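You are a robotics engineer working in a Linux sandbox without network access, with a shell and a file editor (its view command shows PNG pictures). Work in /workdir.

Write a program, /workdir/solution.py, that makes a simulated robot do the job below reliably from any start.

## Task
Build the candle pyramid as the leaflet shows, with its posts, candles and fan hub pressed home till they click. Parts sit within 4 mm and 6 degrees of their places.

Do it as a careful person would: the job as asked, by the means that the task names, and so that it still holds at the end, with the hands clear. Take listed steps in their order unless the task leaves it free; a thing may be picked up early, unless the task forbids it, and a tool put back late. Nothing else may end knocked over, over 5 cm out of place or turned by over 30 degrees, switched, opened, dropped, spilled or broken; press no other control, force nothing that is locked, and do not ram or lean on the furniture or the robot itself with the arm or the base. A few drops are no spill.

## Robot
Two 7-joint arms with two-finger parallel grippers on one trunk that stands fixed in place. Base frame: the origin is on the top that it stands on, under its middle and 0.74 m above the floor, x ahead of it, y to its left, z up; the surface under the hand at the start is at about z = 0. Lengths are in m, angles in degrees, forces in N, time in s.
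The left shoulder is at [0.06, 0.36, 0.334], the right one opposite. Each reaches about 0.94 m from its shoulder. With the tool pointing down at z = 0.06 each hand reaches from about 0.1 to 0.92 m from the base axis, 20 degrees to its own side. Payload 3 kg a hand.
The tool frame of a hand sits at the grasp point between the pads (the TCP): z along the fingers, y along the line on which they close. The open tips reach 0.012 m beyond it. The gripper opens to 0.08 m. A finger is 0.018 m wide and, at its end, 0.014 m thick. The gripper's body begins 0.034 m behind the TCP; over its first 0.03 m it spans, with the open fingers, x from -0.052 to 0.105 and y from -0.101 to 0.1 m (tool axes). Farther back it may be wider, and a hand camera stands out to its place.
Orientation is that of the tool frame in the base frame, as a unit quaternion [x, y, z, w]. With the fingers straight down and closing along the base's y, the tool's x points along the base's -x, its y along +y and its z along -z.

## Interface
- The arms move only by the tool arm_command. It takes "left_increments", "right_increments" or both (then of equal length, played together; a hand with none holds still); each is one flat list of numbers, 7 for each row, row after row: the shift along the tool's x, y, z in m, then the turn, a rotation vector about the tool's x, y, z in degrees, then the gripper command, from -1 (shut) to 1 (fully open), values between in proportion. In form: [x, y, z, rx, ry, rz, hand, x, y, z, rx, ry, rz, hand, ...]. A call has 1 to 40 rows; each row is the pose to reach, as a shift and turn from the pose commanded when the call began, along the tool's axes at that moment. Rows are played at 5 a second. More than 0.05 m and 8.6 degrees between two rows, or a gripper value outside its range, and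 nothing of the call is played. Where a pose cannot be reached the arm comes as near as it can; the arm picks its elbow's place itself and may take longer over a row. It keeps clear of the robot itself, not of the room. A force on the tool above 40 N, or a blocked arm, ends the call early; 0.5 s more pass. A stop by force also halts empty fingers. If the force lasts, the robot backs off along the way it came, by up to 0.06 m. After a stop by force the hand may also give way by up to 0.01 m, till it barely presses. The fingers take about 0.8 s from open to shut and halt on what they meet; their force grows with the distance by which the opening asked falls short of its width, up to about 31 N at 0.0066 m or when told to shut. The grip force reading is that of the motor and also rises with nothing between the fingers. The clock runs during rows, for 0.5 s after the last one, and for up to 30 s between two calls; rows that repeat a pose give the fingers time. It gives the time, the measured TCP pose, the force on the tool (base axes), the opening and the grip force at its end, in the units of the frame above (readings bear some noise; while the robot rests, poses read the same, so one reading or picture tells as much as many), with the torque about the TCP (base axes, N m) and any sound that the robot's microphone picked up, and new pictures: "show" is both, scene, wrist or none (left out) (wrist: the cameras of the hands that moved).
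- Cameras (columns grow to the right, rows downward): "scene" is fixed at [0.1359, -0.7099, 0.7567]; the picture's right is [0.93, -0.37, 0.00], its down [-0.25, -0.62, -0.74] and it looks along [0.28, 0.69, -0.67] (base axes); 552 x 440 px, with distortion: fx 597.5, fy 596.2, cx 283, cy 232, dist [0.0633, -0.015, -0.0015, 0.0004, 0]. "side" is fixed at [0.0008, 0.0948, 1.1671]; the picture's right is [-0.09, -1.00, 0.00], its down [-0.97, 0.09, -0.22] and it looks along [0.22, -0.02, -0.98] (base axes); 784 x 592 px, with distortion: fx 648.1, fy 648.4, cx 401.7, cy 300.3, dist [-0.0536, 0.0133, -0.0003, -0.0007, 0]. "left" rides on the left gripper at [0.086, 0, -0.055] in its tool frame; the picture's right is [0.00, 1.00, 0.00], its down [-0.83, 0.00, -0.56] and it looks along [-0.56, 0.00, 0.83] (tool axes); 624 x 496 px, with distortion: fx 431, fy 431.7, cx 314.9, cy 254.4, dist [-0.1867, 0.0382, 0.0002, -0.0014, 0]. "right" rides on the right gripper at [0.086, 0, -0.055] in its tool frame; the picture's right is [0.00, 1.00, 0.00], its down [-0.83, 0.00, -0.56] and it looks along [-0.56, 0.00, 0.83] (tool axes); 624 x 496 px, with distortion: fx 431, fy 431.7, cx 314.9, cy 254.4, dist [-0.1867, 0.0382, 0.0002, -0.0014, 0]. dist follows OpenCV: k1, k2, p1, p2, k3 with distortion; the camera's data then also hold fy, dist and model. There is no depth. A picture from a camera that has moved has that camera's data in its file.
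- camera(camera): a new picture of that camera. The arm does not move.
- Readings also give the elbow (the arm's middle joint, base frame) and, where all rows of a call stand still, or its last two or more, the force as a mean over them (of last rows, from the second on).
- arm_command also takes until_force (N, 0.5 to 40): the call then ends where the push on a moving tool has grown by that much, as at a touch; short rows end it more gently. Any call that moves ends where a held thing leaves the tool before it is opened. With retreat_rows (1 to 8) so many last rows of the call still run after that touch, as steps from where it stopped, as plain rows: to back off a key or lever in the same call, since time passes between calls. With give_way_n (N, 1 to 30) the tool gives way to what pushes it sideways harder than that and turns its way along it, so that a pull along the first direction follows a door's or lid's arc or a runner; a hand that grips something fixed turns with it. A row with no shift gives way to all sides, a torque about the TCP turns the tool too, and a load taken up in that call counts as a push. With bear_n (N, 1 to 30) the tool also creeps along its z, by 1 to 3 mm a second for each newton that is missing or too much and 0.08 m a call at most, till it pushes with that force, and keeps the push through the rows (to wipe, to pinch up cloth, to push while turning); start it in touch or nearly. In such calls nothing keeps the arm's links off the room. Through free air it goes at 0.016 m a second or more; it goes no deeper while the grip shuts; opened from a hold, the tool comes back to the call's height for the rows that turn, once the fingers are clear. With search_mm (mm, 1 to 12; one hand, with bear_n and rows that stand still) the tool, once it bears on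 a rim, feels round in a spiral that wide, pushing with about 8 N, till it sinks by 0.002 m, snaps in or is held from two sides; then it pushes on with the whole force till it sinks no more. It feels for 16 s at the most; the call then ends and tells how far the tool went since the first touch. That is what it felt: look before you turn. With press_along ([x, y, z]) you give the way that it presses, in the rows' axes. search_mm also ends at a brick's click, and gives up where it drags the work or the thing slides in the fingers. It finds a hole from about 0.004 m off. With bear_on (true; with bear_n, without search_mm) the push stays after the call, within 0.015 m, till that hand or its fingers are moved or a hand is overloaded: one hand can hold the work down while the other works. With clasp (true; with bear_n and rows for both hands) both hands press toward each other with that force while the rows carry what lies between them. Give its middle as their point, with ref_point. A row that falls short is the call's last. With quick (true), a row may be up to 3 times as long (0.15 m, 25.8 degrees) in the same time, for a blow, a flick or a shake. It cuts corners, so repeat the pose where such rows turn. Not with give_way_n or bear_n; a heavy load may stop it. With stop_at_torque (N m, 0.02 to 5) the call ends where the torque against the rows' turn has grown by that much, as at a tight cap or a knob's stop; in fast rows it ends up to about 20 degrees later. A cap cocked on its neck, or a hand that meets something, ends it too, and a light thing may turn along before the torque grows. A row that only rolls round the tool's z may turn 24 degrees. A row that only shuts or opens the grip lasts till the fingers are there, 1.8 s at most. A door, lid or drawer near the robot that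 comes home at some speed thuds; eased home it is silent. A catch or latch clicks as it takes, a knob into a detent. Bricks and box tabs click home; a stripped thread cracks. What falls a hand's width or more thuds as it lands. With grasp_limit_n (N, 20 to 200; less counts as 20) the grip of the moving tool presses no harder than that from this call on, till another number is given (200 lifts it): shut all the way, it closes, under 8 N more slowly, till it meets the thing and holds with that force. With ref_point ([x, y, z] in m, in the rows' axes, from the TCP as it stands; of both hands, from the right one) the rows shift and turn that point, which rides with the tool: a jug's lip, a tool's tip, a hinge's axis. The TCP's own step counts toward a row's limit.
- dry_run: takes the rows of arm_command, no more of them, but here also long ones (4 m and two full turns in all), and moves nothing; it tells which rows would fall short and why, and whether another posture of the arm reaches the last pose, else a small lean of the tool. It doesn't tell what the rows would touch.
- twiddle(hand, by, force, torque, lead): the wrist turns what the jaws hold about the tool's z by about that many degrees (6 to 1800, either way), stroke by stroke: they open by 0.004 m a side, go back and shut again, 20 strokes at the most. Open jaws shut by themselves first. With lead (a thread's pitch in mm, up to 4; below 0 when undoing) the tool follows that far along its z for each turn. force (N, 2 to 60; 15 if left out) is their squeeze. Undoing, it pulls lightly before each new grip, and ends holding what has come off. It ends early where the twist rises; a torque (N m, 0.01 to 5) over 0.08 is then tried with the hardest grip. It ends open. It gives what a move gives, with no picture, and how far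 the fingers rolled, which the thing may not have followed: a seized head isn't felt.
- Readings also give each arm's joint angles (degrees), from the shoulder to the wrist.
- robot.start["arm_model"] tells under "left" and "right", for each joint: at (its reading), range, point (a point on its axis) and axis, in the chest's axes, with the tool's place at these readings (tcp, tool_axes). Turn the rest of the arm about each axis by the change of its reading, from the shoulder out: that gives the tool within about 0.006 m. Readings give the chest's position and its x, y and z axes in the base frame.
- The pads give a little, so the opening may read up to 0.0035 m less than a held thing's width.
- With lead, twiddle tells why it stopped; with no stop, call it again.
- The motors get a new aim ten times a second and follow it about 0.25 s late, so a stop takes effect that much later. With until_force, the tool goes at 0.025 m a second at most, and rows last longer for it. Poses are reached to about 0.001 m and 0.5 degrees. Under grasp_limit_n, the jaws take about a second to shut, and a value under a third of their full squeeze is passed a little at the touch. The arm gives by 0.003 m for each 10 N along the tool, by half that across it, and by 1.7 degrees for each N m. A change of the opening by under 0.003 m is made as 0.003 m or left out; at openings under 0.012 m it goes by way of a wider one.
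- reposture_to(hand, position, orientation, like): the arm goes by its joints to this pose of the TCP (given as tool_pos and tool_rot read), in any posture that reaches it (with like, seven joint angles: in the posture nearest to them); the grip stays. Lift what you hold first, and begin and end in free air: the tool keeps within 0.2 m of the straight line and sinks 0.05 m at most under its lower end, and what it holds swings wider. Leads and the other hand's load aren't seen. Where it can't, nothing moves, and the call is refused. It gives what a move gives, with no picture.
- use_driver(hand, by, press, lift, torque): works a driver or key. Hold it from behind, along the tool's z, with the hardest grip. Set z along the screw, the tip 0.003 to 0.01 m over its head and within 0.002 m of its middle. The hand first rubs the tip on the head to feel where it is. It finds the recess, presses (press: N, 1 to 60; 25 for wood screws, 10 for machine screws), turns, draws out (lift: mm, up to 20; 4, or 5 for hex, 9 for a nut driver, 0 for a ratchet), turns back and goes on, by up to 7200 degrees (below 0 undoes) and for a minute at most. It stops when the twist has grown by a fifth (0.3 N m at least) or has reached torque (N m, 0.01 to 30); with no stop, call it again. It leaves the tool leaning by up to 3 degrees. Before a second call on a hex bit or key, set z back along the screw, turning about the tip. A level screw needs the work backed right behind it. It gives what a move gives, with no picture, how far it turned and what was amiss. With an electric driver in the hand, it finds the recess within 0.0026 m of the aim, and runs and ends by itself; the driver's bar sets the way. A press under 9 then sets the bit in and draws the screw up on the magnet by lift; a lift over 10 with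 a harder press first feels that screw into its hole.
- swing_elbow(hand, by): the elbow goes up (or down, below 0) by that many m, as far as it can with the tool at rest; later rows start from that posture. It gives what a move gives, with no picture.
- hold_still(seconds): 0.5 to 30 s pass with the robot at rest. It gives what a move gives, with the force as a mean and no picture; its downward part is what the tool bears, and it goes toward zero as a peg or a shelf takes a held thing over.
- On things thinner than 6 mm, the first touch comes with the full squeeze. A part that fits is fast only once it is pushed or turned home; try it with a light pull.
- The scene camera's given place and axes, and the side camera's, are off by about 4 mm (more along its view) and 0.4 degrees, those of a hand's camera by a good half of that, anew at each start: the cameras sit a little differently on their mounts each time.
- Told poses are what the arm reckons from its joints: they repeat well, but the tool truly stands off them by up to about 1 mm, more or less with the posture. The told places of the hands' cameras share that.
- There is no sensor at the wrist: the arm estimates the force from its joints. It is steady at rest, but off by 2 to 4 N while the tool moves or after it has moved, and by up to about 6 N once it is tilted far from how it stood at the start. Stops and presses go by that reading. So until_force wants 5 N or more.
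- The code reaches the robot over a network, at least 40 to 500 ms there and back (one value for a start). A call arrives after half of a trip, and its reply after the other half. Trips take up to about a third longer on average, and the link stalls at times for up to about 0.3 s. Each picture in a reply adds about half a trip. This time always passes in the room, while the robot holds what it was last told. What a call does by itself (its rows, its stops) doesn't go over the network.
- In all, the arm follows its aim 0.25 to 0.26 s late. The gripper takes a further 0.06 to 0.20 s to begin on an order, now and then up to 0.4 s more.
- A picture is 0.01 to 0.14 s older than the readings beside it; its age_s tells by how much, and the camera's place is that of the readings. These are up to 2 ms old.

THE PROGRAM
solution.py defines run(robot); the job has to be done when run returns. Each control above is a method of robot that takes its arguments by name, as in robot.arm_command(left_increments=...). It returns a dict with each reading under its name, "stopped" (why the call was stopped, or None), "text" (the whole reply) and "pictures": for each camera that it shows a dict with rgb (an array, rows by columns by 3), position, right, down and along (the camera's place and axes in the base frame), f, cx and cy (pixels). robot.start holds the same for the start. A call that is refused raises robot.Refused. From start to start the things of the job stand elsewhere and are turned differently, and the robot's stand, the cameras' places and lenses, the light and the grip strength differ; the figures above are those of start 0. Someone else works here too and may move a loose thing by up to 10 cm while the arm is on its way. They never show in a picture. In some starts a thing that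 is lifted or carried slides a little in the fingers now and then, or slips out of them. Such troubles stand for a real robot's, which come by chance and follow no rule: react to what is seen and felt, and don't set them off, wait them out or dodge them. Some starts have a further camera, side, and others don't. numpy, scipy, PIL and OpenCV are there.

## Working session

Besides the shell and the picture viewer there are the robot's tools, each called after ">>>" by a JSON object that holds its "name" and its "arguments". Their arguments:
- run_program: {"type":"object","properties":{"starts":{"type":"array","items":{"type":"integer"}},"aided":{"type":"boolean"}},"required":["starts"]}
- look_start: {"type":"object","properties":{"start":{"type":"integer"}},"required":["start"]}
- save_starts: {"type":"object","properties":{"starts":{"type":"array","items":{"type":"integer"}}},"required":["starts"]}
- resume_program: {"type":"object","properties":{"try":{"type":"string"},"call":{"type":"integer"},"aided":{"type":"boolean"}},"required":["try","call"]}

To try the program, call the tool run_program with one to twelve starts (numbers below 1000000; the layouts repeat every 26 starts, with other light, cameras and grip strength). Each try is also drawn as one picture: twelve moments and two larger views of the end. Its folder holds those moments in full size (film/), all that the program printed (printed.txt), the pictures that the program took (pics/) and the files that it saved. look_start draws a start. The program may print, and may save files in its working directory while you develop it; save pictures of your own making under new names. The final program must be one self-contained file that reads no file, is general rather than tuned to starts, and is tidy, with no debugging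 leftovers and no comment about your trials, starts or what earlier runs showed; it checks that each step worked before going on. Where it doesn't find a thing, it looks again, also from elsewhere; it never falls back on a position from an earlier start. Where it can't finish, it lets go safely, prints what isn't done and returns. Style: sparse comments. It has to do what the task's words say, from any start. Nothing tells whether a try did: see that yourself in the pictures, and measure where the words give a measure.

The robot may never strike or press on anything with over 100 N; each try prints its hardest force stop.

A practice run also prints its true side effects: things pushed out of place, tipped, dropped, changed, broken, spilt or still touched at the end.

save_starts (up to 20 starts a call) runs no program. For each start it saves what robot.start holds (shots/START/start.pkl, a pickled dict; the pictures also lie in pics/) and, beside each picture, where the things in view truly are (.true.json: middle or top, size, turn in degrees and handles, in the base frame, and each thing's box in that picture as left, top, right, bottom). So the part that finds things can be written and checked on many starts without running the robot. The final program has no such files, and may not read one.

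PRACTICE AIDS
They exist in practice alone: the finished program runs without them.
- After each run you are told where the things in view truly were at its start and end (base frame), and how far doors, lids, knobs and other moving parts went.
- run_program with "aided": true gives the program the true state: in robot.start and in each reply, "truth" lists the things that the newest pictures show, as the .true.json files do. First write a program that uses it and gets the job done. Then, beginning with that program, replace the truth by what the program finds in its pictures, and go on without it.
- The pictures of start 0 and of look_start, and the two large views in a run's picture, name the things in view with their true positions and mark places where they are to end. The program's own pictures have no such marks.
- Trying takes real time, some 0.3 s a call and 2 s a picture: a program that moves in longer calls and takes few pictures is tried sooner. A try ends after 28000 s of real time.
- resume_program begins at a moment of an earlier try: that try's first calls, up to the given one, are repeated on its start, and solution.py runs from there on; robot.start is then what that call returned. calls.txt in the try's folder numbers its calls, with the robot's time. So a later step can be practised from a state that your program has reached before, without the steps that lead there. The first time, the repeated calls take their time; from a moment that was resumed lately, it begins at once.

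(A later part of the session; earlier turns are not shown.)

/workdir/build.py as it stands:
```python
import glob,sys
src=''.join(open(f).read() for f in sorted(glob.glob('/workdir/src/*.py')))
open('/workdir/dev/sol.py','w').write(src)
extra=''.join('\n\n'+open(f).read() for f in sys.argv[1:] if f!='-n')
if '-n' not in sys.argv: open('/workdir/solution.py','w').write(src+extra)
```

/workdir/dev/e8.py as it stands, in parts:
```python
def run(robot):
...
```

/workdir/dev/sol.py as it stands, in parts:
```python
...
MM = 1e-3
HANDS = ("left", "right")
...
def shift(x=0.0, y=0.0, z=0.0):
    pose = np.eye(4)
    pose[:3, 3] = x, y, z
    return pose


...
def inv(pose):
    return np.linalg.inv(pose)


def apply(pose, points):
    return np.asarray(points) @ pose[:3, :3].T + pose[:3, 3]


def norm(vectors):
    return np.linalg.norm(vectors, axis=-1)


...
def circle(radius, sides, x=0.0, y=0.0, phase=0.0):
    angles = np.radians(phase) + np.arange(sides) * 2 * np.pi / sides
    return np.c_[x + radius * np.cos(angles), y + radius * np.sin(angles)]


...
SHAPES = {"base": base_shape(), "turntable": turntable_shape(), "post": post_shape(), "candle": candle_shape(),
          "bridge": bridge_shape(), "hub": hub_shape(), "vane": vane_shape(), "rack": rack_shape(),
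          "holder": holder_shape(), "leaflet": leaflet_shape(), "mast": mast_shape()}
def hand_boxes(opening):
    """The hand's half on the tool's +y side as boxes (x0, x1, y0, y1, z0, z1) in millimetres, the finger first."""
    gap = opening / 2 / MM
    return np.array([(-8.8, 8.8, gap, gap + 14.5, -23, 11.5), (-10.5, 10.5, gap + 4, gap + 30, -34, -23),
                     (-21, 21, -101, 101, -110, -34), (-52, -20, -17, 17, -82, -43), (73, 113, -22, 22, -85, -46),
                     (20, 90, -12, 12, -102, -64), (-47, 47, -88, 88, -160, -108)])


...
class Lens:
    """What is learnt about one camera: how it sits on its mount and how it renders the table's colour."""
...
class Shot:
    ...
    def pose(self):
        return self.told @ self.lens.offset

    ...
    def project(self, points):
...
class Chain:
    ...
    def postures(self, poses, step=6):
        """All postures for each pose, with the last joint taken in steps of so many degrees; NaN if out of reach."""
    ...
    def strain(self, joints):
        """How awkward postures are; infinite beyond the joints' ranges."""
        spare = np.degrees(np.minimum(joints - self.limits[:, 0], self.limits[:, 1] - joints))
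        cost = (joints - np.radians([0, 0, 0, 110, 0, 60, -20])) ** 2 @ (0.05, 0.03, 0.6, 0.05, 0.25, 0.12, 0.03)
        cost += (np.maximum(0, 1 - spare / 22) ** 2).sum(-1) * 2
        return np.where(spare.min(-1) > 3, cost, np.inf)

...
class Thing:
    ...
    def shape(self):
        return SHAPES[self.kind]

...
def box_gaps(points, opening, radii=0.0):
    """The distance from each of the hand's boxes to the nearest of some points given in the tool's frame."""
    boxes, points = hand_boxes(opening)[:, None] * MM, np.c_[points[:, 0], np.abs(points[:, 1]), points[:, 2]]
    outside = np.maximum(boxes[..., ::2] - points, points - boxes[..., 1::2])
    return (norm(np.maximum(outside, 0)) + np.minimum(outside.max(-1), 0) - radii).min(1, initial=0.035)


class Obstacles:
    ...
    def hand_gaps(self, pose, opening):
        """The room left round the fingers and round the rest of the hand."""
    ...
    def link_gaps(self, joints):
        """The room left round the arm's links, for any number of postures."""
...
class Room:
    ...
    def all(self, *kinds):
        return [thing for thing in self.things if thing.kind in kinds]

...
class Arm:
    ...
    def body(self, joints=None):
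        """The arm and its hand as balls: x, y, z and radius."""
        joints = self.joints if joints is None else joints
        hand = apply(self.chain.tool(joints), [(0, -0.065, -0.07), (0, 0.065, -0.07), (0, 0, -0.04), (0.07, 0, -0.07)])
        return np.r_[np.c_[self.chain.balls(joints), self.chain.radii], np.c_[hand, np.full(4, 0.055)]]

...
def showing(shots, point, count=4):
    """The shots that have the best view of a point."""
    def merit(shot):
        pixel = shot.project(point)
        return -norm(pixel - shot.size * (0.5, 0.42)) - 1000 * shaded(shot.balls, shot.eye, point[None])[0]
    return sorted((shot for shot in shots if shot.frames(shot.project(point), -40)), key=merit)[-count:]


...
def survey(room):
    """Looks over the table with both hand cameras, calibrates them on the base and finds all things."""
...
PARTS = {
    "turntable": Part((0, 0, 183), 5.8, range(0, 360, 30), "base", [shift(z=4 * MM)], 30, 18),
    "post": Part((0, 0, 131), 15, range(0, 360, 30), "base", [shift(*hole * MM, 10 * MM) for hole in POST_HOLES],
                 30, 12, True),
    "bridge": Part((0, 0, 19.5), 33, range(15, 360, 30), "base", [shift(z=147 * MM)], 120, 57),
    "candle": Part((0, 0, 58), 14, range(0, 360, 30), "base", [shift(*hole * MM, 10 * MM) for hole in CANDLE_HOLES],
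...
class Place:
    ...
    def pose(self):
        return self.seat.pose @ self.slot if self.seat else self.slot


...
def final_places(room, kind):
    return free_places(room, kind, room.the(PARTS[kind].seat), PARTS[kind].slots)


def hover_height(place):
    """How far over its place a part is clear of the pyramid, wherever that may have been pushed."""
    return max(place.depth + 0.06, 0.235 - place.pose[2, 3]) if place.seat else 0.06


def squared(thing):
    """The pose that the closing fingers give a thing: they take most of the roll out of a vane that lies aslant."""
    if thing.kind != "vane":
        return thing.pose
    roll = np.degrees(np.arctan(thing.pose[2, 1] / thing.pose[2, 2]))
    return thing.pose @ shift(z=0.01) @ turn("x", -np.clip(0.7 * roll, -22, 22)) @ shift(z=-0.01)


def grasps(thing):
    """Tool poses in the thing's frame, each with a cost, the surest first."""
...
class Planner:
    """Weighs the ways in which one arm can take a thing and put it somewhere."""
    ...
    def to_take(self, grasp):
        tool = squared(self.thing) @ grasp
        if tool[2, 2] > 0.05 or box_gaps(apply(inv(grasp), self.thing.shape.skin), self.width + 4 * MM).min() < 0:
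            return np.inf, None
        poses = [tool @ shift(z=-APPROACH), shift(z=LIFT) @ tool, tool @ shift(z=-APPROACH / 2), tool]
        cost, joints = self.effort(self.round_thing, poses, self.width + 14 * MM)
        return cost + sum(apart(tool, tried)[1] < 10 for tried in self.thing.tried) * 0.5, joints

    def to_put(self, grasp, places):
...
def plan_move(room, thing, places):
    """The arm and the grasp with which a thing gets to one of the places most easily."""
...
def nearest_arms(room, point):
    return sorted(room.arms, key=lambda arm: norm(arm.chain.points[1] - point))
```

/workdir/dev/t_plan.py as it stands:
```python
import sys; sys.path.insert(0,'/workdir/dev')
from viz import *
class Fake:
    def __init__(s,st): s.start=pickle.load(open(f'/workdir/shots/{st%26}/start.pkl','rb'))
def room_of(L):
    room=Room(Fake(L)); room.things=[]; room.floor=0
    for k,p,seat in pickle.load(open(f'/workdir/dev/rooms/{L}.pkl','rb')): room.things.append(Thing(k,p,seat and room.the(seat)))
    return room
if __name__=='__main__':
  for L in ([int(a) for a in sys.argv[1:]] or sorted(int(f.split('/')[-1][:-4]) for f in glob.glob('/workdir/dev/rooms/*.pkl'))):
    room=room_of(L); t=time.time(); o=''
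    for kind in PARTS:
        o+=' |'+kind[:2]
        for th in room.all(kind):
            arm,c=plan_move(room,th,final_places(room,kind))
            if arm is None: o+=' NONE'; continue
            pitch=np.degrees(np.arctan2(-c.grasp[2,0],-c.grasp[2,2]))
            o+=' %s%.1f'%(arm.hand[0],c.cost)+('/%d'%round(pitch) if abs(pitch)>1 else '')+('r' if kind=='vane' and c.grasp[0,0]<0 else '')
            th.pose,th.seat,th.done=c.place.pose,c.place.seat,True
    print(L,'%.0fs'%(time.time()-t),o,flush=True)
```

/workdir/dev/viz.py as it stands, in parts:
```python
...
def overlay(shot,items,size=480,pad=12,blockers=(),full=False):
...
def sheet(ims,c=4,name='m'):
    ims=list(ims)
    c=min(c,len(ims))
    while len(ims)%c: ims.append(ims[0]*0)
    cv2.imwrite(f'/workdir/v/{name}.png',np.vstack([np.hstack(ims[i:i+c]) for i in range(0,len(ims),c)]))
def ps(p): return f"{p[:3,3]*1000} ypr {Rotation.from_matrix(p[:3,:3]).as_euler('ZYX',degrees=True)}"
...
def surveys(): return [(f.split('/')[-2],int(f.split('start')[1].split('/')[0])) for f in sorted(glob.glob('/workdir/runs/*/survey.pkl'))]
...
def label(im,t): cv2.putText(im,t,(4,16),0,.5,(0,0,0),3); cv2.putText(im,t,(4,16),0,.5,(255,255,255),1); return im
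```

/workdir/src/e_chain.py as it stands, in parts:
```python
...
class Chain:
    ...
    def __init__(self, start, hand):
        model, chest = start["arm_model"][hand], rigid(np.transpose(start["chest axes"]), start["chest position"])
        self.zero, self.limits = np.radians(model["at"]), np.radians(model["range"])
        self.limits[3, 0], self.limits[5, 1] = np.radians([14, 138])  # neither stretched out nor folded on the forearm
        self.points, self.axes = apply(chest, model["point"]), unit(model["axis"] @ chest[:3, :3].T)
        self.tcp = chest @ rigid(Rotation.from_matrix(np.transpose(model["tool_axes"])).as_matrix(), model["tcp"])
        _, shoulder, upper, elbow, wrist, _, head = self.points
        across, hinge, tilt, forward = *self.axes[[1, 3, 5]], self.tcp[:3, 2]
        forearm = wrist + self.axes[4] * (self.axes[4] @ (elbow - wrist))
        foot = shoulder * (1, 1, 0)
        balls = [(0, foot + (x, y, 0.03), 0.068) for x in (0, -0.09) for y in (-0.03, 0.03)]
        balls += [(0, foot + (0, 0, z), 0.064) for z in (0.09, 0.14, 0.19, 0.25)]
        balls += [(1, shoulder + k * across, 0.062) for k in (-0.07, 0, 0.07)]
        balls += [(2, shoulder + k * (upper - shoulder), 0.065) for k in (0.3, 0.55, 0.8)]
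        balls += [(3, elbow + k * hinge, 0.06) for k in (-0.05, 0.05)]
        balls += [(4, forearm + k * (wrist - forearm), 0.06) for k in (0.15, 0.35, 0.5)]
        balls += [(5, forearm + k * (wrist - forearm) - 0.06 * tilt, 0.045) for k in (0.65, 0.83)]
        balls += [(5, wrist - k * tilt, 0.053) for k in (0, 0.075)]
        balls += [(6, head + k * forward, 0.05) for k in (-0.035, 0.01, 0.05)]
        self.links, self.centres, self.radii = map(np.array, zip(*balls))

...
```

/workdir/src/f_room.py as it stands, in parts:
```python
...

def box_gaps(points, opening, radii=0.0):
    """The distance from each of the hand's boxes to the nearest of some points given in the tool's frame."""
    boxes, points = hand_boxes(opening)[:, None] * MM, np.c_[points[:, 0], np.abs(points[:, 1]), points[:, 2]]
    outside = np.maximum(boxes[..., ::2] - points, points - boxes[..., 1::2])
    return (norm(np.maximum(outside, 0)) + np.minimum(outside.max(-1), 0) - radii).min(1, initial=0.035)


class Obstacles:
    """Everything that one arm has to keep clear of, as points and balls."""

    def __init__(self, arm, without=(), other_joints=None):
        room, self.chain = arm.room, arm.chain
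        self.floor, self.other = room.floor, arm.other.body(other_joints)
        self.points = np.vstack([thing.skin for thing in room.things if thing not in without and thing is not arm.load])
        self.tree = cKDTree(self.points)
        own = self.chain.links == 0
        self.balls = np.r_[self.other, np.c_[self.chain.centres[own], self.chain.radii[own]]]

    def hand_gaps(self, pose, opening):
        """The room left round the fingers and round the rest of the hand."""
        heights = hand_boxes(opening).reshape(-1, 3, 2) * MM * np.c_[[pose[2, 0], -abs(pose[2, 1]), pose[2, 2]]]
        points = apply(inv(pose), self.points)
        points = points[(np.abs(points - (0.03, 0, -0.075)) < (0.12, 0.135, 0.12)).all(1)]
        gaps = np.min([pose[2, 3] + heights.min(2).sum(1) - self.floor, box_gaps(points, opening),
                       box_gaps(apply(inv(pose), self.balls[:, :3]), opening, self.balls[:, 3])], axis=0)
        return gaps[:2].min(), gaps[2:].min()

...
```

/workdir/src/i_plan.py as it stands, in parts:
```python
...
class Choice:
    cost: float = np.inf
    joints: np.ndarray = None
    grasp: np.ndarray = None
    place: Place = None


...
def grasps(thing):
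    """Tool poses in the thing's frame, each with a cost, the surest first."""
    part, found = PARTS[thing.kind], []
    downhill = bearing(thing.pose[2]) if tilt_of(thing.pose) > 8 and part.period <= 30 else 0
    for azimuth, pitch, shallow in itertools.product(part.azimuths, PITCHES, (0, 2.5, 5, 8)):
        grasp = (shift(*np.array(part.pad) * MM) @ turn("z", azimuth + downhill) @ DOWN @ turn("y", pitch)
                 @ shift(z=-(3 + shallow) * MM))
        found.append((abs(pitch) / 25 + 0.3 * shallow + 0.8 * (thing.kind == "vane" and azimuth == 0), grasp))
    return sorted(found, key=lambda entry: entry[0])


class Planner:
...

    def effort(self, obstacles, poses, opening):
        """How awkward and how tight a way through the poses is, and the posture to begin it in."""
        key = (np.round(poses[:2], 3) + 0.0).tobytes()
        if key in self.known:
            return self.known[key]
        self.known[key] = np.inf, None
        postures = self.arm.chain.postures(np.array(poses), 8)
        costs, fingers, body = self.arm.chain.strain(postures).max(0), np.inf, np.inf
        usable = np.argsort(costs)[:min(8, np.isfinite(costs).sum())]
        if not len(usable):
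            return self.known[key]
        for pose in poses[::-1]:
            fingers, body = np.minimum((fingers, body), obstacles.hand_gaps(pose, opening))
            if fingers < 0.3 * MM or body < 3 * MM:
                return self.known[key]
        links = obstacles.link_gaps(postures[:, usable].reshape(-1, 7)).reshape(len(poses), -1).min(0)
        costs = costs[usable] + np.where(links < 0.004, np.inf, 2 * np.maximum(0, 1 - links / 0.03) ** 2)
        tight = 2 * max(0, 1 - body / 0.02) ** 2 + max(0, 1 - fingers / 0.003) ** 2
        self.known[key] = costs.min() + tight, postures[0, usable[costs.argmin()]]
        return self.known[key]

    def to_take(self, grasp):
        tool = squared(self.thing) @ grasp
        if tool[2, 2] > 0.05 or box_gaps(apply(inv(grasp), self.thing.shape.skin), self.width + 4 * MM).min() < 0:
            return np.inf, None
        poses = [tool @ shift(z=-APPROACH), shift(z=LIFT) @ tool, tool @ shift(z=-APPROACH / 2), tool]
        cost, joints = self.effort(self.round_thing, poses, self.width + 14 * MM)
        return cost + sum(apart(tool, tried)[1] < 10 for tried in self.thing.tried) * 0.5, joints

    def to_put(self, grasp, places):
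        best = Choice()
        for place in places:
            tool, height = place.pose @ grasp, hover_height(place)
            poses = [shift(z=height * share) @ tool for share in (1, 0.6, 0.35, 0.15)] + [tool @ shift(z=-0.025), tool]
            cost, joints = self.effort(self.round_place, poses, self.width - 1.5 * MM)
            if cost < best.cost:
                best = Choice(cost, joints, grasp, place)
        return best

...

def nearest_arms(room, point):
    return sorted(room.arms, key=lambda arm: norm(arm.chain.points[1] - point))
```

```bash
cd /workdir && kill -- -$(cat /tmp/bash_jobs.1000/0639de63ae3e/pid); cat > /tmp/t.py <<'EOF'
import sys; sys.path.insert(0,'/workdir/dev')
from t_plan import *
import cProfile,pstats
room=room_of(4); print({k:len(v.skin) for k,v in SHAPES.items()})
def go():
  for kind in PARTS:
    for i,th in enumerate(room.all(kind)):
        pl=final_places(room,kind); arm=nearest_arms(room,th.middle)[0]; P=Planner(arm,th); g=grasps(th)[0][1]
        if i in (0,2,5):
            print(kind,'self',box_gaps(apply(inv(g),th.shape.skin),P.width+.004)[:3]*1000,'pick',np.array(P.round_thing.hand_gaps(squared(th)@g,P.width+.014))*1000)
            print('   ',[tuple((np.array(P.round_place.hand_gaps(p.pose@g,P.width-.0015))*1000).round(1).tolist()) for p in pl[:24 if kind=='candle' else 12]])
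        if i==0: plan_move(room,th,pl)
        th.pose,th.seat,th.done=pl[0].pose,pl[0].seat,True
cProfile.run('go()','/tmp/prof'); pstats.Stats('/tmp/prof').sort_stats('cumtime').print_stats(16)
EOF
timeout 250 python /tmp/t.py | cut -c1-330; env | grep -i thread; nproc
```

```text
{'base': 2088, 'turntable': 3046, 'post': 894, 'candle': 328, 'bridge': 1556, 'hub': 1348, 'vane': 2138, 'rack': 2000, 'holder': 2214, 'leaflet': 1540, 'mast': 3075}
turntable self [ 2.39 12.29 21.5 ] pick [35. 35.]
    [(35.0, 35.0), (35.0, 35.0), (35.0, 35.0), (35.0, 35.0), (35.0, 35.0), (35.0, 35.0), (35.0, 35.0), (35.0, 35.0), (35.0, 35.0), (35.0, 35.0), (35.0, 35.0), (35.0, 35.0)]
post self [ 2.29 14.36 19.  ] pick [35. 31.]
    [(20.7, -19.6), (23.1, 6.5), (35.0, 16.4), (35.0, 5.5), (35.0, 16.4), (21.9, 6.5), (20.7, -19.6), (23.1, 6.5), (35.0, 10.5), (35.0, 5.5), (35.0, 10.6), (21.9, 6.5)]
post self [ 2.29 14.36 19.  ] pick [35. 35.]
    [(35.0, 16.4), (21.9, 6.5), (20.7, -19.6), (21.9, 6.5), (35.0, 10.5), (35.0, 5.5), (35.0, 10.5), (21.9, 6.5), (20.7, -19.6), (21.9, 6.5), (35.0, 16.4), (35.0, 5.5)]
bridge self [ 2.08 24.27 34.5 ] pick [10.34 35.  ]
    [(24.3, 35.0), (24.0, 35.0), (23.8, 35.0)]
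candle self [ 2.27 12.83 17.  ] pick [35. 29.]
    [(29.6, -14.0), (31.7, -11.9), (35.0, -12.0), (31.7, -11.9), (29.5, -14.0), (31.0, -20.9), (29.6, -20.9), (23.5, -20.9), (21.0, -21.0), (22.4, -20.9), (21.0, -20.9), (24.0, -20.9), (29.6, -14.0), (31.7, 4.1), (35.0, 6.5), (31.7, 4.1), (29.5, -14.0), (31.0, -20.9), (29.6, -20.9), (23.5, -20.9), (21.0, -21.0), (22.4, -20.9), (
candle self [ 2.27 12.83 17.  ] pick [35. 35.]
    [(21.4, -21.0), (22.8, -20.9), (21.4, -20.9), (24.2, -21.0), (29.8, -14.0), (31.8, 4.1), (35.0, 6.5), (31.8, 4.1), (29.7, -14.0), (31.2, -21.0), (29.8, -20.9), (23.5, -21.0), (21.4, -21.0), (22.8, -20.9), (21.4, -20.9), (24.2, -21.0), (29.8, -14.0), (31.8, -12.0), (35.0, -12.0), (31.8, -11.9), (29.7, -14.0), (31.2, -21.0), (
hub self [ 1.1  10.53 10.6 ] pick [19.19 35.  ]
    [(6.7, 35.0), (6.5, 35.0), (6.7, 35.0), (6.5, 35.0), (6.5, 35.0), (6.7, 35.0), (6.7, 35.0), (6.5, 35.0), (6.7, 35.0), (6.5, 35.0), (6.5, 35.0), (6.7, 35.0)]
vane self [ 1.56 24.74 35.  ] pick [ 2.38 33.34]
    [(4.5, 15.5), (4.5, 15.7), (4.5, 15.5), (4.5, 15.6), (4.5, 15.6), (4.5, 15.5)]
vane self [ 1.56 24.74 35.  ] pick [ 3.34 16.91]
    [(1.5, 15.5), (4.5, 15.6), (4.5, 15.6), (1.7, 15.5)]
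vane self [ 1.56 24.74 35.  ] pick [ 0.81 28.07]
    [(1.5, 15.5)]
Thu Dec 24 02:28:29 2026    /tmp/prof

         6229757 function calls (6229707 primitive calls) in 27.885 seconds

   Ordered by: cumulative time
   List reduced from 228 to 16 due to restriction <16>

   ncalls  tottime  percall  cumtime  percall filename:lineno(function)
        1    0.000    0.000   27.885   27.885 {built-in method builtins.exec}
        1    0.000    0.000   27.885   27.885 <string>:1(<module>)
        1    0.004    0.004   27.885   27.885 /tmp/t.py:5(go)
        6    0.001    0.000   26.693    4.449 /workdir/dev/sol.py:1269(plan_move)
       12    0.007    0.001   26.472    2.206 /workdir/dev/sol.py:1256(to_move)
     6067    0.191    0.000   25.346    0.004 /workdir/dev/sol.py:1217(effort)
      187    0.092    0.000   19.140    0.102 /workdir/dev/sol.py:1246(to_put)
     6038    4.024    0.001   15.997    0.003 /workdir/dev/sol.py:776(hand_gaps)
      499    0.018    0.000    6.953    0.014 /workdir/dev/sol.py:1238(to_take)
   114900    6.767    0.000    6.767    0.000 {method 'reduce' of 'numpy.ufunc' objects}
     1708    1.583    0.001    5.800    0.003 /workdir/dev/sol.py:697(postures)
    12574    1.508    0.000    5.621    0.000 /workdir/dev/sol.py:758(box_gaps)
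      994    1.925    0.002    3.367    0.003 /workdir/dev/sol.py:789(link_gaps)
    13672    3.118    0.000    3.121    0.000 /workdir/dev/sol.py:52(apply)
     6038    0.023    0.000    2.788    0.000 {method 'all' of 'numpy.ndarray' objects}


2
```

```bash
cd /workdir && cat > /tmp/t.py <<'EOF'
import sys; sys.path.insert(0,'/workdir/dev')
from t_plan import *
room=room_of(4)
for kind in PARTS:
    for i,th in enumerate(room.all(kind)):
        pl=final_places(room,kind); arm=nearest_arms(room,th.middle)[0]; P=Planner(arm,th)
        if kind=='vane':
          for c,g in grasps(th)[:4]:
            t=P.to_take(g); p=P.to_put(g,pl)
            print(i,c,ps(g),t[0],t[1] is not None and np.degrees(t[1]).round(),p.cost, box_gaps(apply(inv(g),th.shape.skin),P.width+.004)*1000)
        th.pose,th.seat,th.done=pl[0].pose,pl[0].seat,True
EOF
timeout 250 python /tmp/t.py | cut -c1-230
```

```text
0 0.0 [ 5.8 -0.  16. ] ypr [ -0.   0. 180.] 2.6779499736524146 [  82.   11.  -39.  161.  132.   -7. -105.] inf [ 1.56 24.74 35.   35.   35.   35.   35.  ]
0 0.6 [ 5.02  0.   15.9 ] ypr [ -0. -15. 180.] 3.934103152941855 [   2.   21.   31.  145.  142.  -30. -129.] inf [ 1.75 22.1  32.27 35.   35.   35.   35.  ]
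0 0.6 [ 6.58 -0.   15.9 ] ypr [ -0.  15. 180.] 7.507624313625163 [ 132.   33.  -72.  171.  153.   15. -105.] inf [ 1.8  22.12 27.94 35.   21.46 35.   35.  ]
0 0.75 [ 5.8 -0.  18.5] ypr [ -0.   0. 180.] 2.5250402425189113 [  82.   11.  -38.  161.  132.   -8. -105.] inf [ 1.8  27.17 35.   35.   35.   35.   35.  ]
1 0.0 [ 5.8 -0.  16. ] ypr [ -0.   0. 180.] inf False inf [ 1.56 24.74 35.   35.   35.   35.   35.  ]
1 0.6 [ 5.02  0.   15.9 ] ypr [ -0. -15. 180.] inf False inf [ 1.75 22.1  32.27 35.   35.   35.   35.  ]
1 0.6 [ 6.58 -0.   15.9 ] ypr [ -0.  15. 180.] inf False inf [ 1.8  22.12 27.94 35.   21.46 35.   35.  ]
1 0.75 [ 5.8 -0.  18.5] ypr [ -0.   0. 180.] inf False inf [ 1.8  27.17 35.   35.   35.   35.   35.  ]
2 0.0 [ 5.8 -0.  16. ] ypr [ -0.   0. 180.] 1.0205570360106258 [ 15.  12. -16. 160.  50.  -5. -57.] inf [ 1.56 24.74 35.   35.   35.   35.   35.  ]
2 0.6 [ 5.02  0.   15.9 ] ypr [ -0. -15. 180.] 0.48003221647108174 [  5.  10. -18. 153. -18.  20.  -1.] inf [ 1.75 22.1  32.27 35.   35.   35.   35.  ]
2 0.6 [ 6.58 -0.   15.9 ] ypr [ -0.  15. 180.] inf False inf [ 1.8  22.12 27.94 35.   21.46 35.   35.  ]
2 0.75 [ 5.8 -0.  18.5] ypr [ -0.   0. 180.] 0.9037099454994498 [ 18.  12. -19. 160.  50.  -4. -57.] inf [ 1.8  27.17 35.   35.   35.   35.   35.  ]
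3 0.0 [ 5.8 -0.  16. ] ypr [ -0.   0. 180.] 0.5894123702090486 [ -21.   28.   13.  120.    4.   43. -185.] inf [ 1.56 24.74 35.   35.   35.   35.   35.  ]
3 0.6 [ 5.02  0.   15.9 ] ypr [ -0. -15. 180.] 0.6624884842054184 [ -29.   23.   21.  135.    3.   19. -185.] inf [ 1.75 22.1  32.27 35.   35.   35.   35.  ]
3 0.6 [ 6.58 -0.   15.9 ] ypr [ -0.  15. 180.] 1.5119396363910234 [ -14.   37.    7.  103.    4.   66. -185.] inf [ 1.8  22.12 27.94 35.   21.46 35.   35.  ]
3 0.75 [ 5.8 -0.  18.5] ypr [ -0.   0. 180.] 0.4819048977353312 [ -21.   28.   13.  120.    4.   43. -185.] inf [ 1.8  27.17 35.   35.   35.   35.   35.  ]
4 0.0 [ 5.8 -0.  16. ] ypr [ -0.   0. 180.] 2.8034494162881294 [ 92.  41. -78. 164.  63.  37.  39.] inf [ 1.56 24.74 35.   35.   35.   35.   35.  ]
4 0.6 [ 5.02  0.   15.9 ] ypr [ -0. -15. 180.] 2.3785348091848997 [ 57.   1. -72. 166.  10.  24.  63.] inf [ 1.75 22.1  32.27 35.   35.   35.   35.  ]
4 0.6 [ 6.58 -0.   15.9 ] ypr [ -0.  15. 180.] inf False inf [ 1.8  22.12 27.94 35.   21.46 35.   35.  ]
4 0.75 [ 5.8 -0.  18.5] ypr [ -0.   0. 180.] 2.490075608710564 [ 93.  42. -79. 164.  64.  38.  39.] inf [ 1.8  27.17 35.   35.   35.   35.   35.  ]
5 0.0 [ 5.8 -0.  16. ] ypr [ -0.   0. 180.] 1.9902594101232034 [ 51.  58. -55.  95.  46.  71. 103.] inf [ 1.56 24.74 35.   35.   35.   35.   35.  ]
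5 0.6 [ 5.02  0.   15.9 ] ypr [ -0. -15. 180.] 1.0733089482321958 [ 29.  38. -28. 107.  36.  51. 103.] inf [ 1.75 22.1  32.27 35.   35.   35.   35.  ]
5 0.6 [ 6.58 -0.   15.9 ] ypr [ -0.  15. 180.] inf False inf [ 1.8  22.12 27.94 35.   21.46 35.   35.  ]
5 0.75 [ 5.8 -0.  18.5] ypr [ -0.   0. 180.] 1.3368167251463579 [ 51.  58. -55.  95.  46.  72. 103.] inf [ 1.8  27.17 35.   35.   35.   35.   35.  ]
```

```bash
cd /workdir && cat > /tmp/t.py <<'EOF'
import sys; sys.path.insert(0,'/workdir/dev')
from t_plan import *
room=room_of(4)
for kind in PARTS:
    for i,th in enumerate(room.all(kind)):
        pl=final_places(room,kind); arm=nearest_arms(room,th.middle)[0]; P=Planner(arm,th)
        if kind=='vane' and i==0:
          g=grasps(th)[0][1]
          for p in pl:
            tool=p.pose@g; h=hover_height(p); poses=[shift(z=h*s)@tool for s in (1,.6,.35,.15,0)]
            Q=arm.chain.postures(np.array(poses),8); c=arm.chain.strain(Q); k=c.max(0).argmin()
            print(ps(tool),h,c.min(1),c.max(0).min(),np.degrees(Q[0,k]).round(),P.round_place.link_gaps(np.nan_to_num(Q[:,k])),[np.round(P.round_place.hand_gaps(q,.0105),4).tolist() for q in poses])
        th.pose,th.seat,th.done=pl[0].pose,pl[0].seat,True
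EOF
timeout 250 python /tmp/t.py | cut -c1-400
```

```text
[447.66 104.87 222.43] ypr [ 90.11   0.06 179.74] 0.0715 [0.04 0.05 0.05 0.05 0.06] 0.05831946001108843 [ 30. -12.   3. 138.   1.  54. -57.] [ 0.06  0.03  0.01 -0.   -0.01] [[0.035, 0.035], [0.0226, 0.035], [0.0158, 0.035], [0.0138, 0.0256], [0.0045, 0.0155]]
[422.74  90.42 222.33] ypr [150.11   0.25 179.93] 0.0715 [0.05 0.05 0.05 0.06 0.06] 0.05900887928022894 [ 37. -14.  -1. 140.  -0.  54.   7.] [ 0.06  0.03  0.01 -0.   -0.01] [[0.035, 0.035], [0.0227, 0.035], [0.0157, 0.035], [0.0136, 0.0257], [0.0045, 0.0157]]
[422.8   61.62 222.37] ypr [-149.89    0.19 -179.82] 0.0715 [0.13 0.14 0.16 0.17 0.2 ] 0.19793784538614545 [ 47. -11.  -7. 137.  -2.  54.  71.] [ 0.06  0.03  0.01 -0.   -0.01] [[0.035, 0.035], [0.0225, 0.035], [0.0157, 0.035], [0.0137, 0.0256], [0.0045, 0.0155]]
[447.77  47.27 222.49] ypr [ -89.89   -0.06 -179.74] 0.0715 [1.46 1.58 1.67 1.75 1.81] 1.8109654087038756 [-49. -45.  78. 128.  47.  71.  95.] [ 0.05  0.03  0.01 -0.   -0.01] [[0.035, 0.035], [0.0227, 0.035], [0.0158, 0.035], [0.0138, 0.0256], [0.0045, 0.0156]]
[472.68  61.71 222.59] ypr [ -29.89   -0.25 -179.93] 0.0715 [0.51 0.87 1.51 1.4  0.95] 1.5085001349085922 [  -3.   -5.   39.  129.    4.   55. -177.] [ 0.06  0.03  0.01 -0.   -0.01] [[0.035, 0.035], [0.0229, 0.035], [0.0159, 0.035], [0.0137, 0.0257], [0.0045, 0.0156]]
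[472.63  90.51 222.56] ypr [ 30.11  -0.19 179.82] 0.0715 [0.31 0.45 0.66 1.01 1.42] 1.416016002111643 [  -2.   -8.   34.  133.    6.   54. -121.] [ 0.06  0.03  0.01 -0.   -0.01] [[0.035, 0.035], [0.0228, 0.035], [0.0158, 0.035], [0.0137, 0.0256], [0.0045, 0.0155]]
```

```bash
cd /workdir && cat > /tmp/t.py <<'EOF'
import sys; sys.path.insert(0,'/workdir/dev')
from t_plan import *
room=room_of(4); arm=room.arms[0]; c=arm.chain
print(apply(inv(c.tcp),c.points)*1000); print(np.c_[c.links,apply(inv(c.tcp),c.centres)*1000,c.radii*1000][-10:])
L=room.reply; ims=[]
for cam in L['pictures']:
  if cam in HANDS: continue
  s=Shot(L['pictures'][cam],Lens()); im=s.rgb[:,:,::-1].copy()
  for a in room.arms:
    for b in a.body():
        u,v=s.project(b[:3]); cv2.circle(im,(int(u),int(v)),int(b[3]/norm(b[:3]-s.eye)*s.focal[0]),(255,0,0),1)
  ims.append(cv2.resize(im,(700,540)))
sheet(ims,2)
EOF
timeout 250 python /tmp/t.py | cut -c1-400
```

```text
[[ 551.86   73.23  -76.91]
 [ 551.86   73.23  -76.91]
 [ 516.85   70.87 -390.98]
 [ 435.58   60.   -381.84]
 [  87.15   12.16 -207.03]
 [  87.15   12.16 -207.03]
 [  -0.01    0.06 -100.  ]]
[[   4.    339.95   47.38 -410.45   60.  ]
 [   4.    280.46   39.1  -362.59   60.  ]
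 [   4.    235.85   32.88 -326.69   60.  ]
 [   5.    199.52  -32.76 -290.79   45.  ]
 [   5.    145.99  -40.22 -247.71   45.  ]
 [   5.     87.15   12.16 -207.03   53.  ]
 [   5.     97.5   -62.12 -207.02   53.  ]
 [   6.     -0.01    0.06 -135.     50.  ]
 [   6.     -0.01    0.06  -90.     50.  ]
 [   6.     -0.01    0.06  -50.     50.  ]]
```

View /workdir/v/m.png

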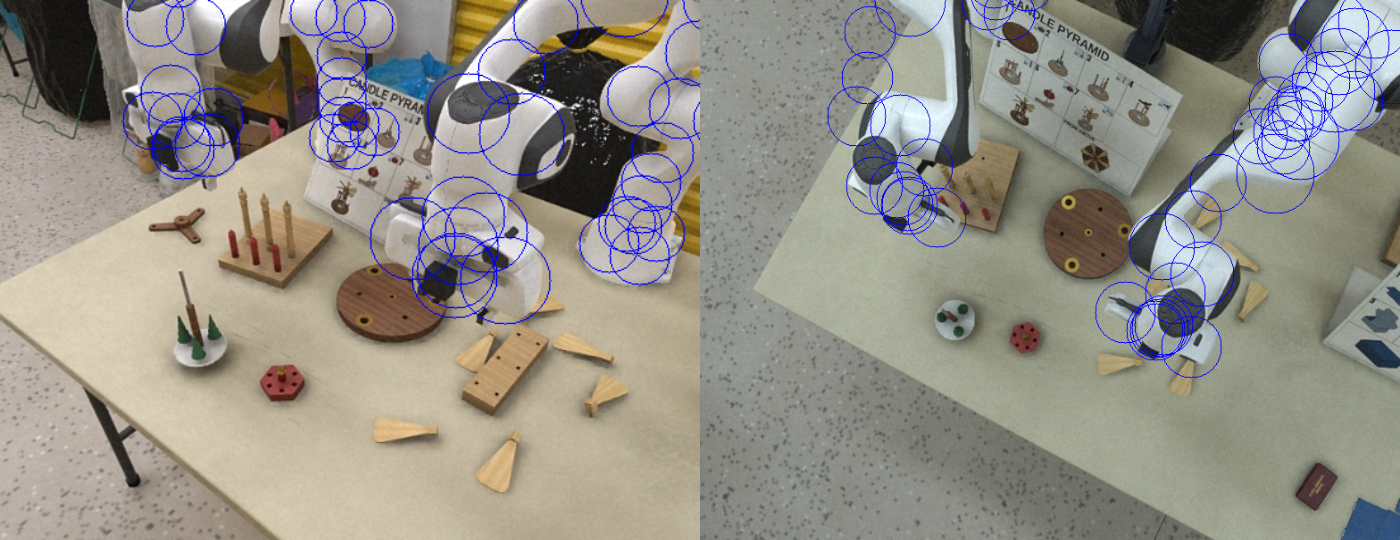

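```bash
cd /workdir && python - <<'EOF'
p='/workdir/src/e_chain.py'; s=open(p).read()
s=s.replace('''        balls += [(6, head + k * forward, 0.05) for k in (-0.035, 0.01, 0.05)]''','''        balls += [(6, head + (k + (wrist - head) @ forward) * forward, 0.05) for k in (-0.015, 0.025, 0.06)]''')
open(p,'w').write(s)
p='/workdir/src/f_room.py'; s=open(p).read()
a=s.index('def box_gaps'); b=s.index('class Obstacles')
s=s[:a]+'''def box_gaps(points, opening, radii=0.0):
    """The distance from each of the hand's boxes to the nearest of some points given in the tool's frame."""
    boxes, (x, y, z) = hand_boxes(opening).T[..., None] * MM, points.T
    dx, dy, dz = (np.maximum(low - v, v - high) for low, high, v in zip(boxes[::2], boxes[1::2], (x, np.abs(y), z)))
    outside = np.sqrt(np.maximum(dx, 0) ** 2 + np.maximum(dy, 0) ** 2 + np.maximum(dz, 0) ** 2)
    return (outside + np.minimum(np.maximum(np.maximum(dx, dy), dz), 0) - radii).min(1, initial=0.025)


'''+s[b:]
s=s.replace('''        points = apply(inv(pose), self.points)
        points = points[(np.abs(points - (0.03, 0, -0.075)) < (0.12, 0.135, 0.12)).all(1)]
''','''        x, y, z = local = pose[:3, :3].T @ (self.columns - pose[:3, 3:])
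        points = local[:, (np.abs(x - 0.03) < 0.11) & (np.abs(y) < 0.126) & (np.abs(z + 0.074) < 0.111)].T
''')
s=s.replace('''        self.points = np.vstack([thing.skin for thing in room.things if thing not in without and thing is not arm.load])
        self.tree = cKDTree(self.points)
''','''        points = np.vstack([thing.skin for thing in room.things if thing not in without and thing is not arm.load])
        self.tree, self.columns = cKDTree(points), np.ascontiguousarray(points.T)
''')
open(p,'w').write(s)
p='/workdir/src/i_plan.py'; s=open(p).read()
s=s.replace('''        found.append((abs(pitch) / 25 + 0.3 * shallow + 0.8 * (thing.kind == "vane" and azimuth == 0), grasp))''','''        cost = 0.8 * (pitch != 0) + abs(pitch) / 30 + 0.4 * shallow + 0.6 * (thing.kind == "vane" and azimuth == 0)
        found.append((cost, grasp))''')
a=s.index('    def effort'); b=s.index('    def to_take')
s=s[:a]+'''    def effort(self, obstacles, poses, opening):
        """How awkward and how tight a way through the poses is, and the posture to begin it in."""
        fingers = body = np.inf
        for pose in poses[::-1]:
            fingers, body = np.minimum((fingers, body), obstacles.hand_gaps(pose, opening))
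            if fingers < 0.3 * MM or body < 3 * MM:
                return np.inf, None
        postures = self.arm.chain.postures(np.array([*poses[:2], poses[-1]]), 8)
        costs = self.arm.chain.strain(postures).max(0)
        usable = np.argsort(costs)[:8]
        links = obstacles.link_gaps(np.nan_to_num(postures[:, usable]).reshape(-1, 7)).reshape(3, -1).min(0)
        costs = costs[usable] + np.where(links < 0.004, np.inf, 2 * np.maximum(0, 1 - links / 0.03) ** 2)
        tight = 2 * max(0, 1 - body / 0.015) ** 2 + max(0, 1 - fingers / 0.003) ** 2
        return costs.min() + tight, postures[0, usable[costs.argmin()]]

'''+s[b:]
a=s.index('            poses = [shift(z=height * share)'); b=s.index('def nearest_arms')
s=s[:a]+'''            key = (tool.round(4) + 0.0).tobytes()
            if key not in self.known:
                poses = [shift(z=height * share) @ tool for share in (1, 0.6, 0.35, 0.15)]
                self.known[key] = self.effort(self.round_place, [*poses, tool @ shift(z=-0.025), tool], self.width - MM)
            if self.known[key][0] < best.cost:
                best = Choice(*self.known[key], self.arm, grasp, place)
        return best


def plan_move(room, thing, places):
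    """The arm and the grasp with which a thing gets to one of the places most easily."""
    planners, best = [Planner(arm, thing) for arm in nearest_arms(room, thing.middle)], Choice()
    for (cost, grasp), planner in itertools.product(grasps(thing), planners):
        if cost + 0.5 > best.cost:
            break
        taking, joints = planner.to_take(grasp)
        if cost + taking + 0.2 < best.cost:
            putting = planner.to_put(grasp, places)
            if cost + taking + putting.cost < best.cost:
                best = Choice(cost + taking + putting.cost, joints, planner.arm, grasp, putting.place)
    return best


'''+s[b:]
s=s.replace('''    joints: np.ndarray = None
    grasp''','''    joints: np.ndarray = None
    arm: Arm = None
    grasp''')
open(p,'w').write(s)
p='/workdir/dev/t_plan.py'; s=open(p).read()
s=s.replace("arm,c=plan_move(room,th,final_places(room,kind))","c=plan_move(room,th,final_places(room,kind)); arm=c.arm")
open(p,'w').write(s)
EOF
python build.py -n && timeout 550 python dev/t_plan.py
```

```text
0 7s  |tu r1.4 |po r0.4 r0.5 r0.5 |br l0.4 |ca r1.2 r1.2 r1.8/15 |hu l0.5 |va r0.3 l0.3 l2.9/-15 NONE r0.8 l4.7/-15
2 6s  |tu l0.4 |po r0.4 r1.5 r1.5 |br r0.3 |ca r1.8/15 r1.0 r1.0 |hu l0.7 |va l0.4 l2.7 l1.5 r0.9 r1.3 r1.5
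4 4s  |tu r0.1 |po r0.2 r0.3 r0.7 |br r0.3 |ca l0.9 r0.9 r1.3 |hu l0.2 |va r0.8 NONE l0.7 l0.5 l2.8 l1.7r
9 4s  |tu r0.1 |po r0.1 r1.2 r0.4 |br r0.1 |ca r0.9 r1.4 r1.7/15 |hu l0.1 |va l0.2 l0.3 l0.5 r0.6 r1.9 l0.6
10 8s  |tu l0.2 |po r0.4 r0.2 r0.6 |br l2.9/-45 |ca r1.4 r2.0/15 r2.3/15 |hu l2.7/15 |va r0.3 NONE r3.4 l0.3 l2.3 l0.9
12 42s  |tu l2.2/-30 |po l1.9 l2.7/-15 l5.1/-60 |br l2.4/-30 |ca l2.5/15 l2.8/-45 l5.4/-60 |hu r4.0/-30 |va l2.9/-15r l2.8 l6.1/-15 l3.1r r6.9/-30r l6.5/-15
16 9s  |tu l0.9 |po r0.3 r0.7 r0.8 |br r2.3/-30 |ca r1.8/15 r2.1/15 r2.4/15 |hu l0.9 |va r8.3/-30 r0.7 l0.8 l0.6 l2.2 r1.0
18 5s  |tu r0.9 |po r0.2 r0.3 r1.3 |br r0.8 |ca r0.9 r1.0 r1.6 |hu l0.2 |va l0.2 r0.7 l0.3 r0.8 l1.0r NONE
20 7s  |tu r0.2 |po l0.2 r0.3 r0.5 |br r0.2 |ca l1.2 r1.6 l1.8 |hu r0.5 |va l1.9/15 r3.4 r0.7 r4.9 r1.6 l1.9
23 9s  |tu r0.2 |po r0.4 r0.6 r1.0 |br l0.4 |ca r1.2 r0.9 r1.6 |hu r0.4 |va l3.5/15r r1.4r l4.2/-15 l1.1 NONE r5.3/15
```

```bash
cd /workdir && cat > /tmp/t.py <<'EOF'
import sys; sys.path.insert(0,'/workdir/dev')
from t_plan import *
for L,i in ((0,3),(4,1),(10,1),(16,0),(18,5),(23,4),(0,5)):
    room=room_of(L); th=room.all('vane')[i]; print(L,ps(th.pose))
    for arm in room.arms:
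        P=Planner(arm,th); o=''
        for c,g in grasps(th):
            t=P.to_take(g)[0]
            if np.isfinite(t): o+=' %.1f+%.1f'%(c,t)
        g=grasps(th)[0][1]; T=squared(th)@g; Q=arm.chain.postures(T,8)[0]; c=arm.chain.strain(Q); k=np.isfinite(c)
        print('   ',arm.hand,np.array(P.round_thing.hand_gaps(T,.026))*1000,c.min(),k.sum(),P.round_thing.link_gaps(Q[k]).max() if k.any() else '',o[:100])
EOF
timeout 250 python /tmp/t.py | cut -c1-400
```

```text
0 [ 436.95 -235.75    9.61] ypr [ 14.79   9.56 -31.28]
    left [-0.81 16.56] 0.20607502942415734 9 0.11594008179137182 
    right [-0.81 16.56] 0.2853246845514462 12 0.11592895969827959 
4 [408.26 263.8    6.59] ypr [  0.36  10.41 -27.03]
    left [-1.58 17.34] 0.4172250086308624 11 0.11331999259744575 
    right [-1.58 17.34] 0.22651652728751803 6 0.11330511704784242 
10 [135.67 -20.6    6.65] ypr [ 75.12   8.21 -33.36]
    left [  2.13 -20.65] 0.9058760969424147 37 0.012790742363143967 
    right [  2.13 -20.65] 0.41992689428870095 11 0.012740307078535351 
16 [ 242.61 -365.38    5.84] ypr [104.7   10.08 -27.66]
    left [ 2.74 -7.49] 0.1880382858141978 10 -0.003997855520539606 
    right [ 2.74 -7.49] 3.997766028678734 5 0.024400890196354177  1.8+4.2 2.4+3.8 2.8+4.0 2.8+4.9 3.4+3.6 3.8+4.0 3.8+4.0 4.4+3.6 4.8+3.7 5.0+4.0 5.6+3.6 6.0+3.5
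18 [387.33 126.33  10.15] ypr [-162.44   11.23  -31.15]
    left [6.  4.1] 0.41230906776901066 14 0.05468788211693709  0.6+0.3 1.6+0.3 1.8+0.3 1.9+1.3 1.9+0.2 2.3+1.4 2.4+1.0 2.6+0.3 2.8+0.1 2.9+1.3 2.9+0.2 3.3+1.0 3.4
    right [6.  4.1] 0.21603565722285845 20 0.054683235151521625  0.6+0.3 1.6+0.3 1.8+0.2 1.9+1.8 1.9+0.3 2.3+1.4 2.4+1.1 2.6+0.3 2.8+0.1 2.9+1.7 2.9+0.3 3.3+1.0 3.4
23 [ 331.53 -149.92    8.8 ] ypr [-19.28   9.1  -28.35]
    left [ 5.8  16.94] 0.27880944462988333 11 0.11601663214917594  0.0+0.3 0.6+0.1 1.0+0.3 1.3+0.3 1.3+0.6 1.6+0.1 1.8+0.6 1.9+0.4 1.9+0.2 2.0+0.3 2.3+0.3 2.3+0.4 2.4
    right [ 5.8  16.94] 0.2407481785740846 13 0.1160587721005115  0.0+0.3 0.6+0.3 1.0+0.3 1.3+0.5 1.3+0.5 1.6+0.3 1.8+1.3 1.9+0.4 1.9+0.6 2.0+0.3 2.3+0.5 2.3+0.3 2.4
0 [ 272.22 -270.47   10.23] ypr [174.37  11.17 -29.15]
    left [ 6.54 22.47] 0.24961432172620848 9 0.00944500714339308  1.3+2.0 1.8+0.7 1.9+1.8 2.3+2.1 2.3+0.2 2.4+0.8 2.8+0.7 2.8+1.1 2.9+1.9 3.3+2.1 3.3+0.2 3.4+0.8 3.8
    right [ 6.54 22.47] 3.5109327333238376 7 0.053191524993714476  0.0+4.5 0.6+4.5 1.0+4.5 1.3+3.5 1.9+2.4 2.0+4.5 2.3+3.6 2.3+1.9 2.4+3.3 2.8+0.5 2.9+2.4 3.2+4.6 3.3
```

```bash
cd /workdir && cat > /tmp/t.py <<'EOF'
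import sys; sys.path.insert(0,'/workdir/dev')
from t_plan import *
ims=[]; R={st%26:run for run,st in surveys()}
for L,i in ((0,3),(4,1),(10,1),(16,0),(12,2),(12,4)):
    room=room_of(L); th=room.all('vane')[i]; S=survey(R[L])
    for s in showing(S,th.middle,2): ims.append(label(overlay(s,[(th.shape,th.pose)],350,pad=70),f'{L}/{i}'))
sheet(ims,4)
EOF
timeout 250 python /tmp/t.py | cut -c1-400
```

```text
(no output)
```

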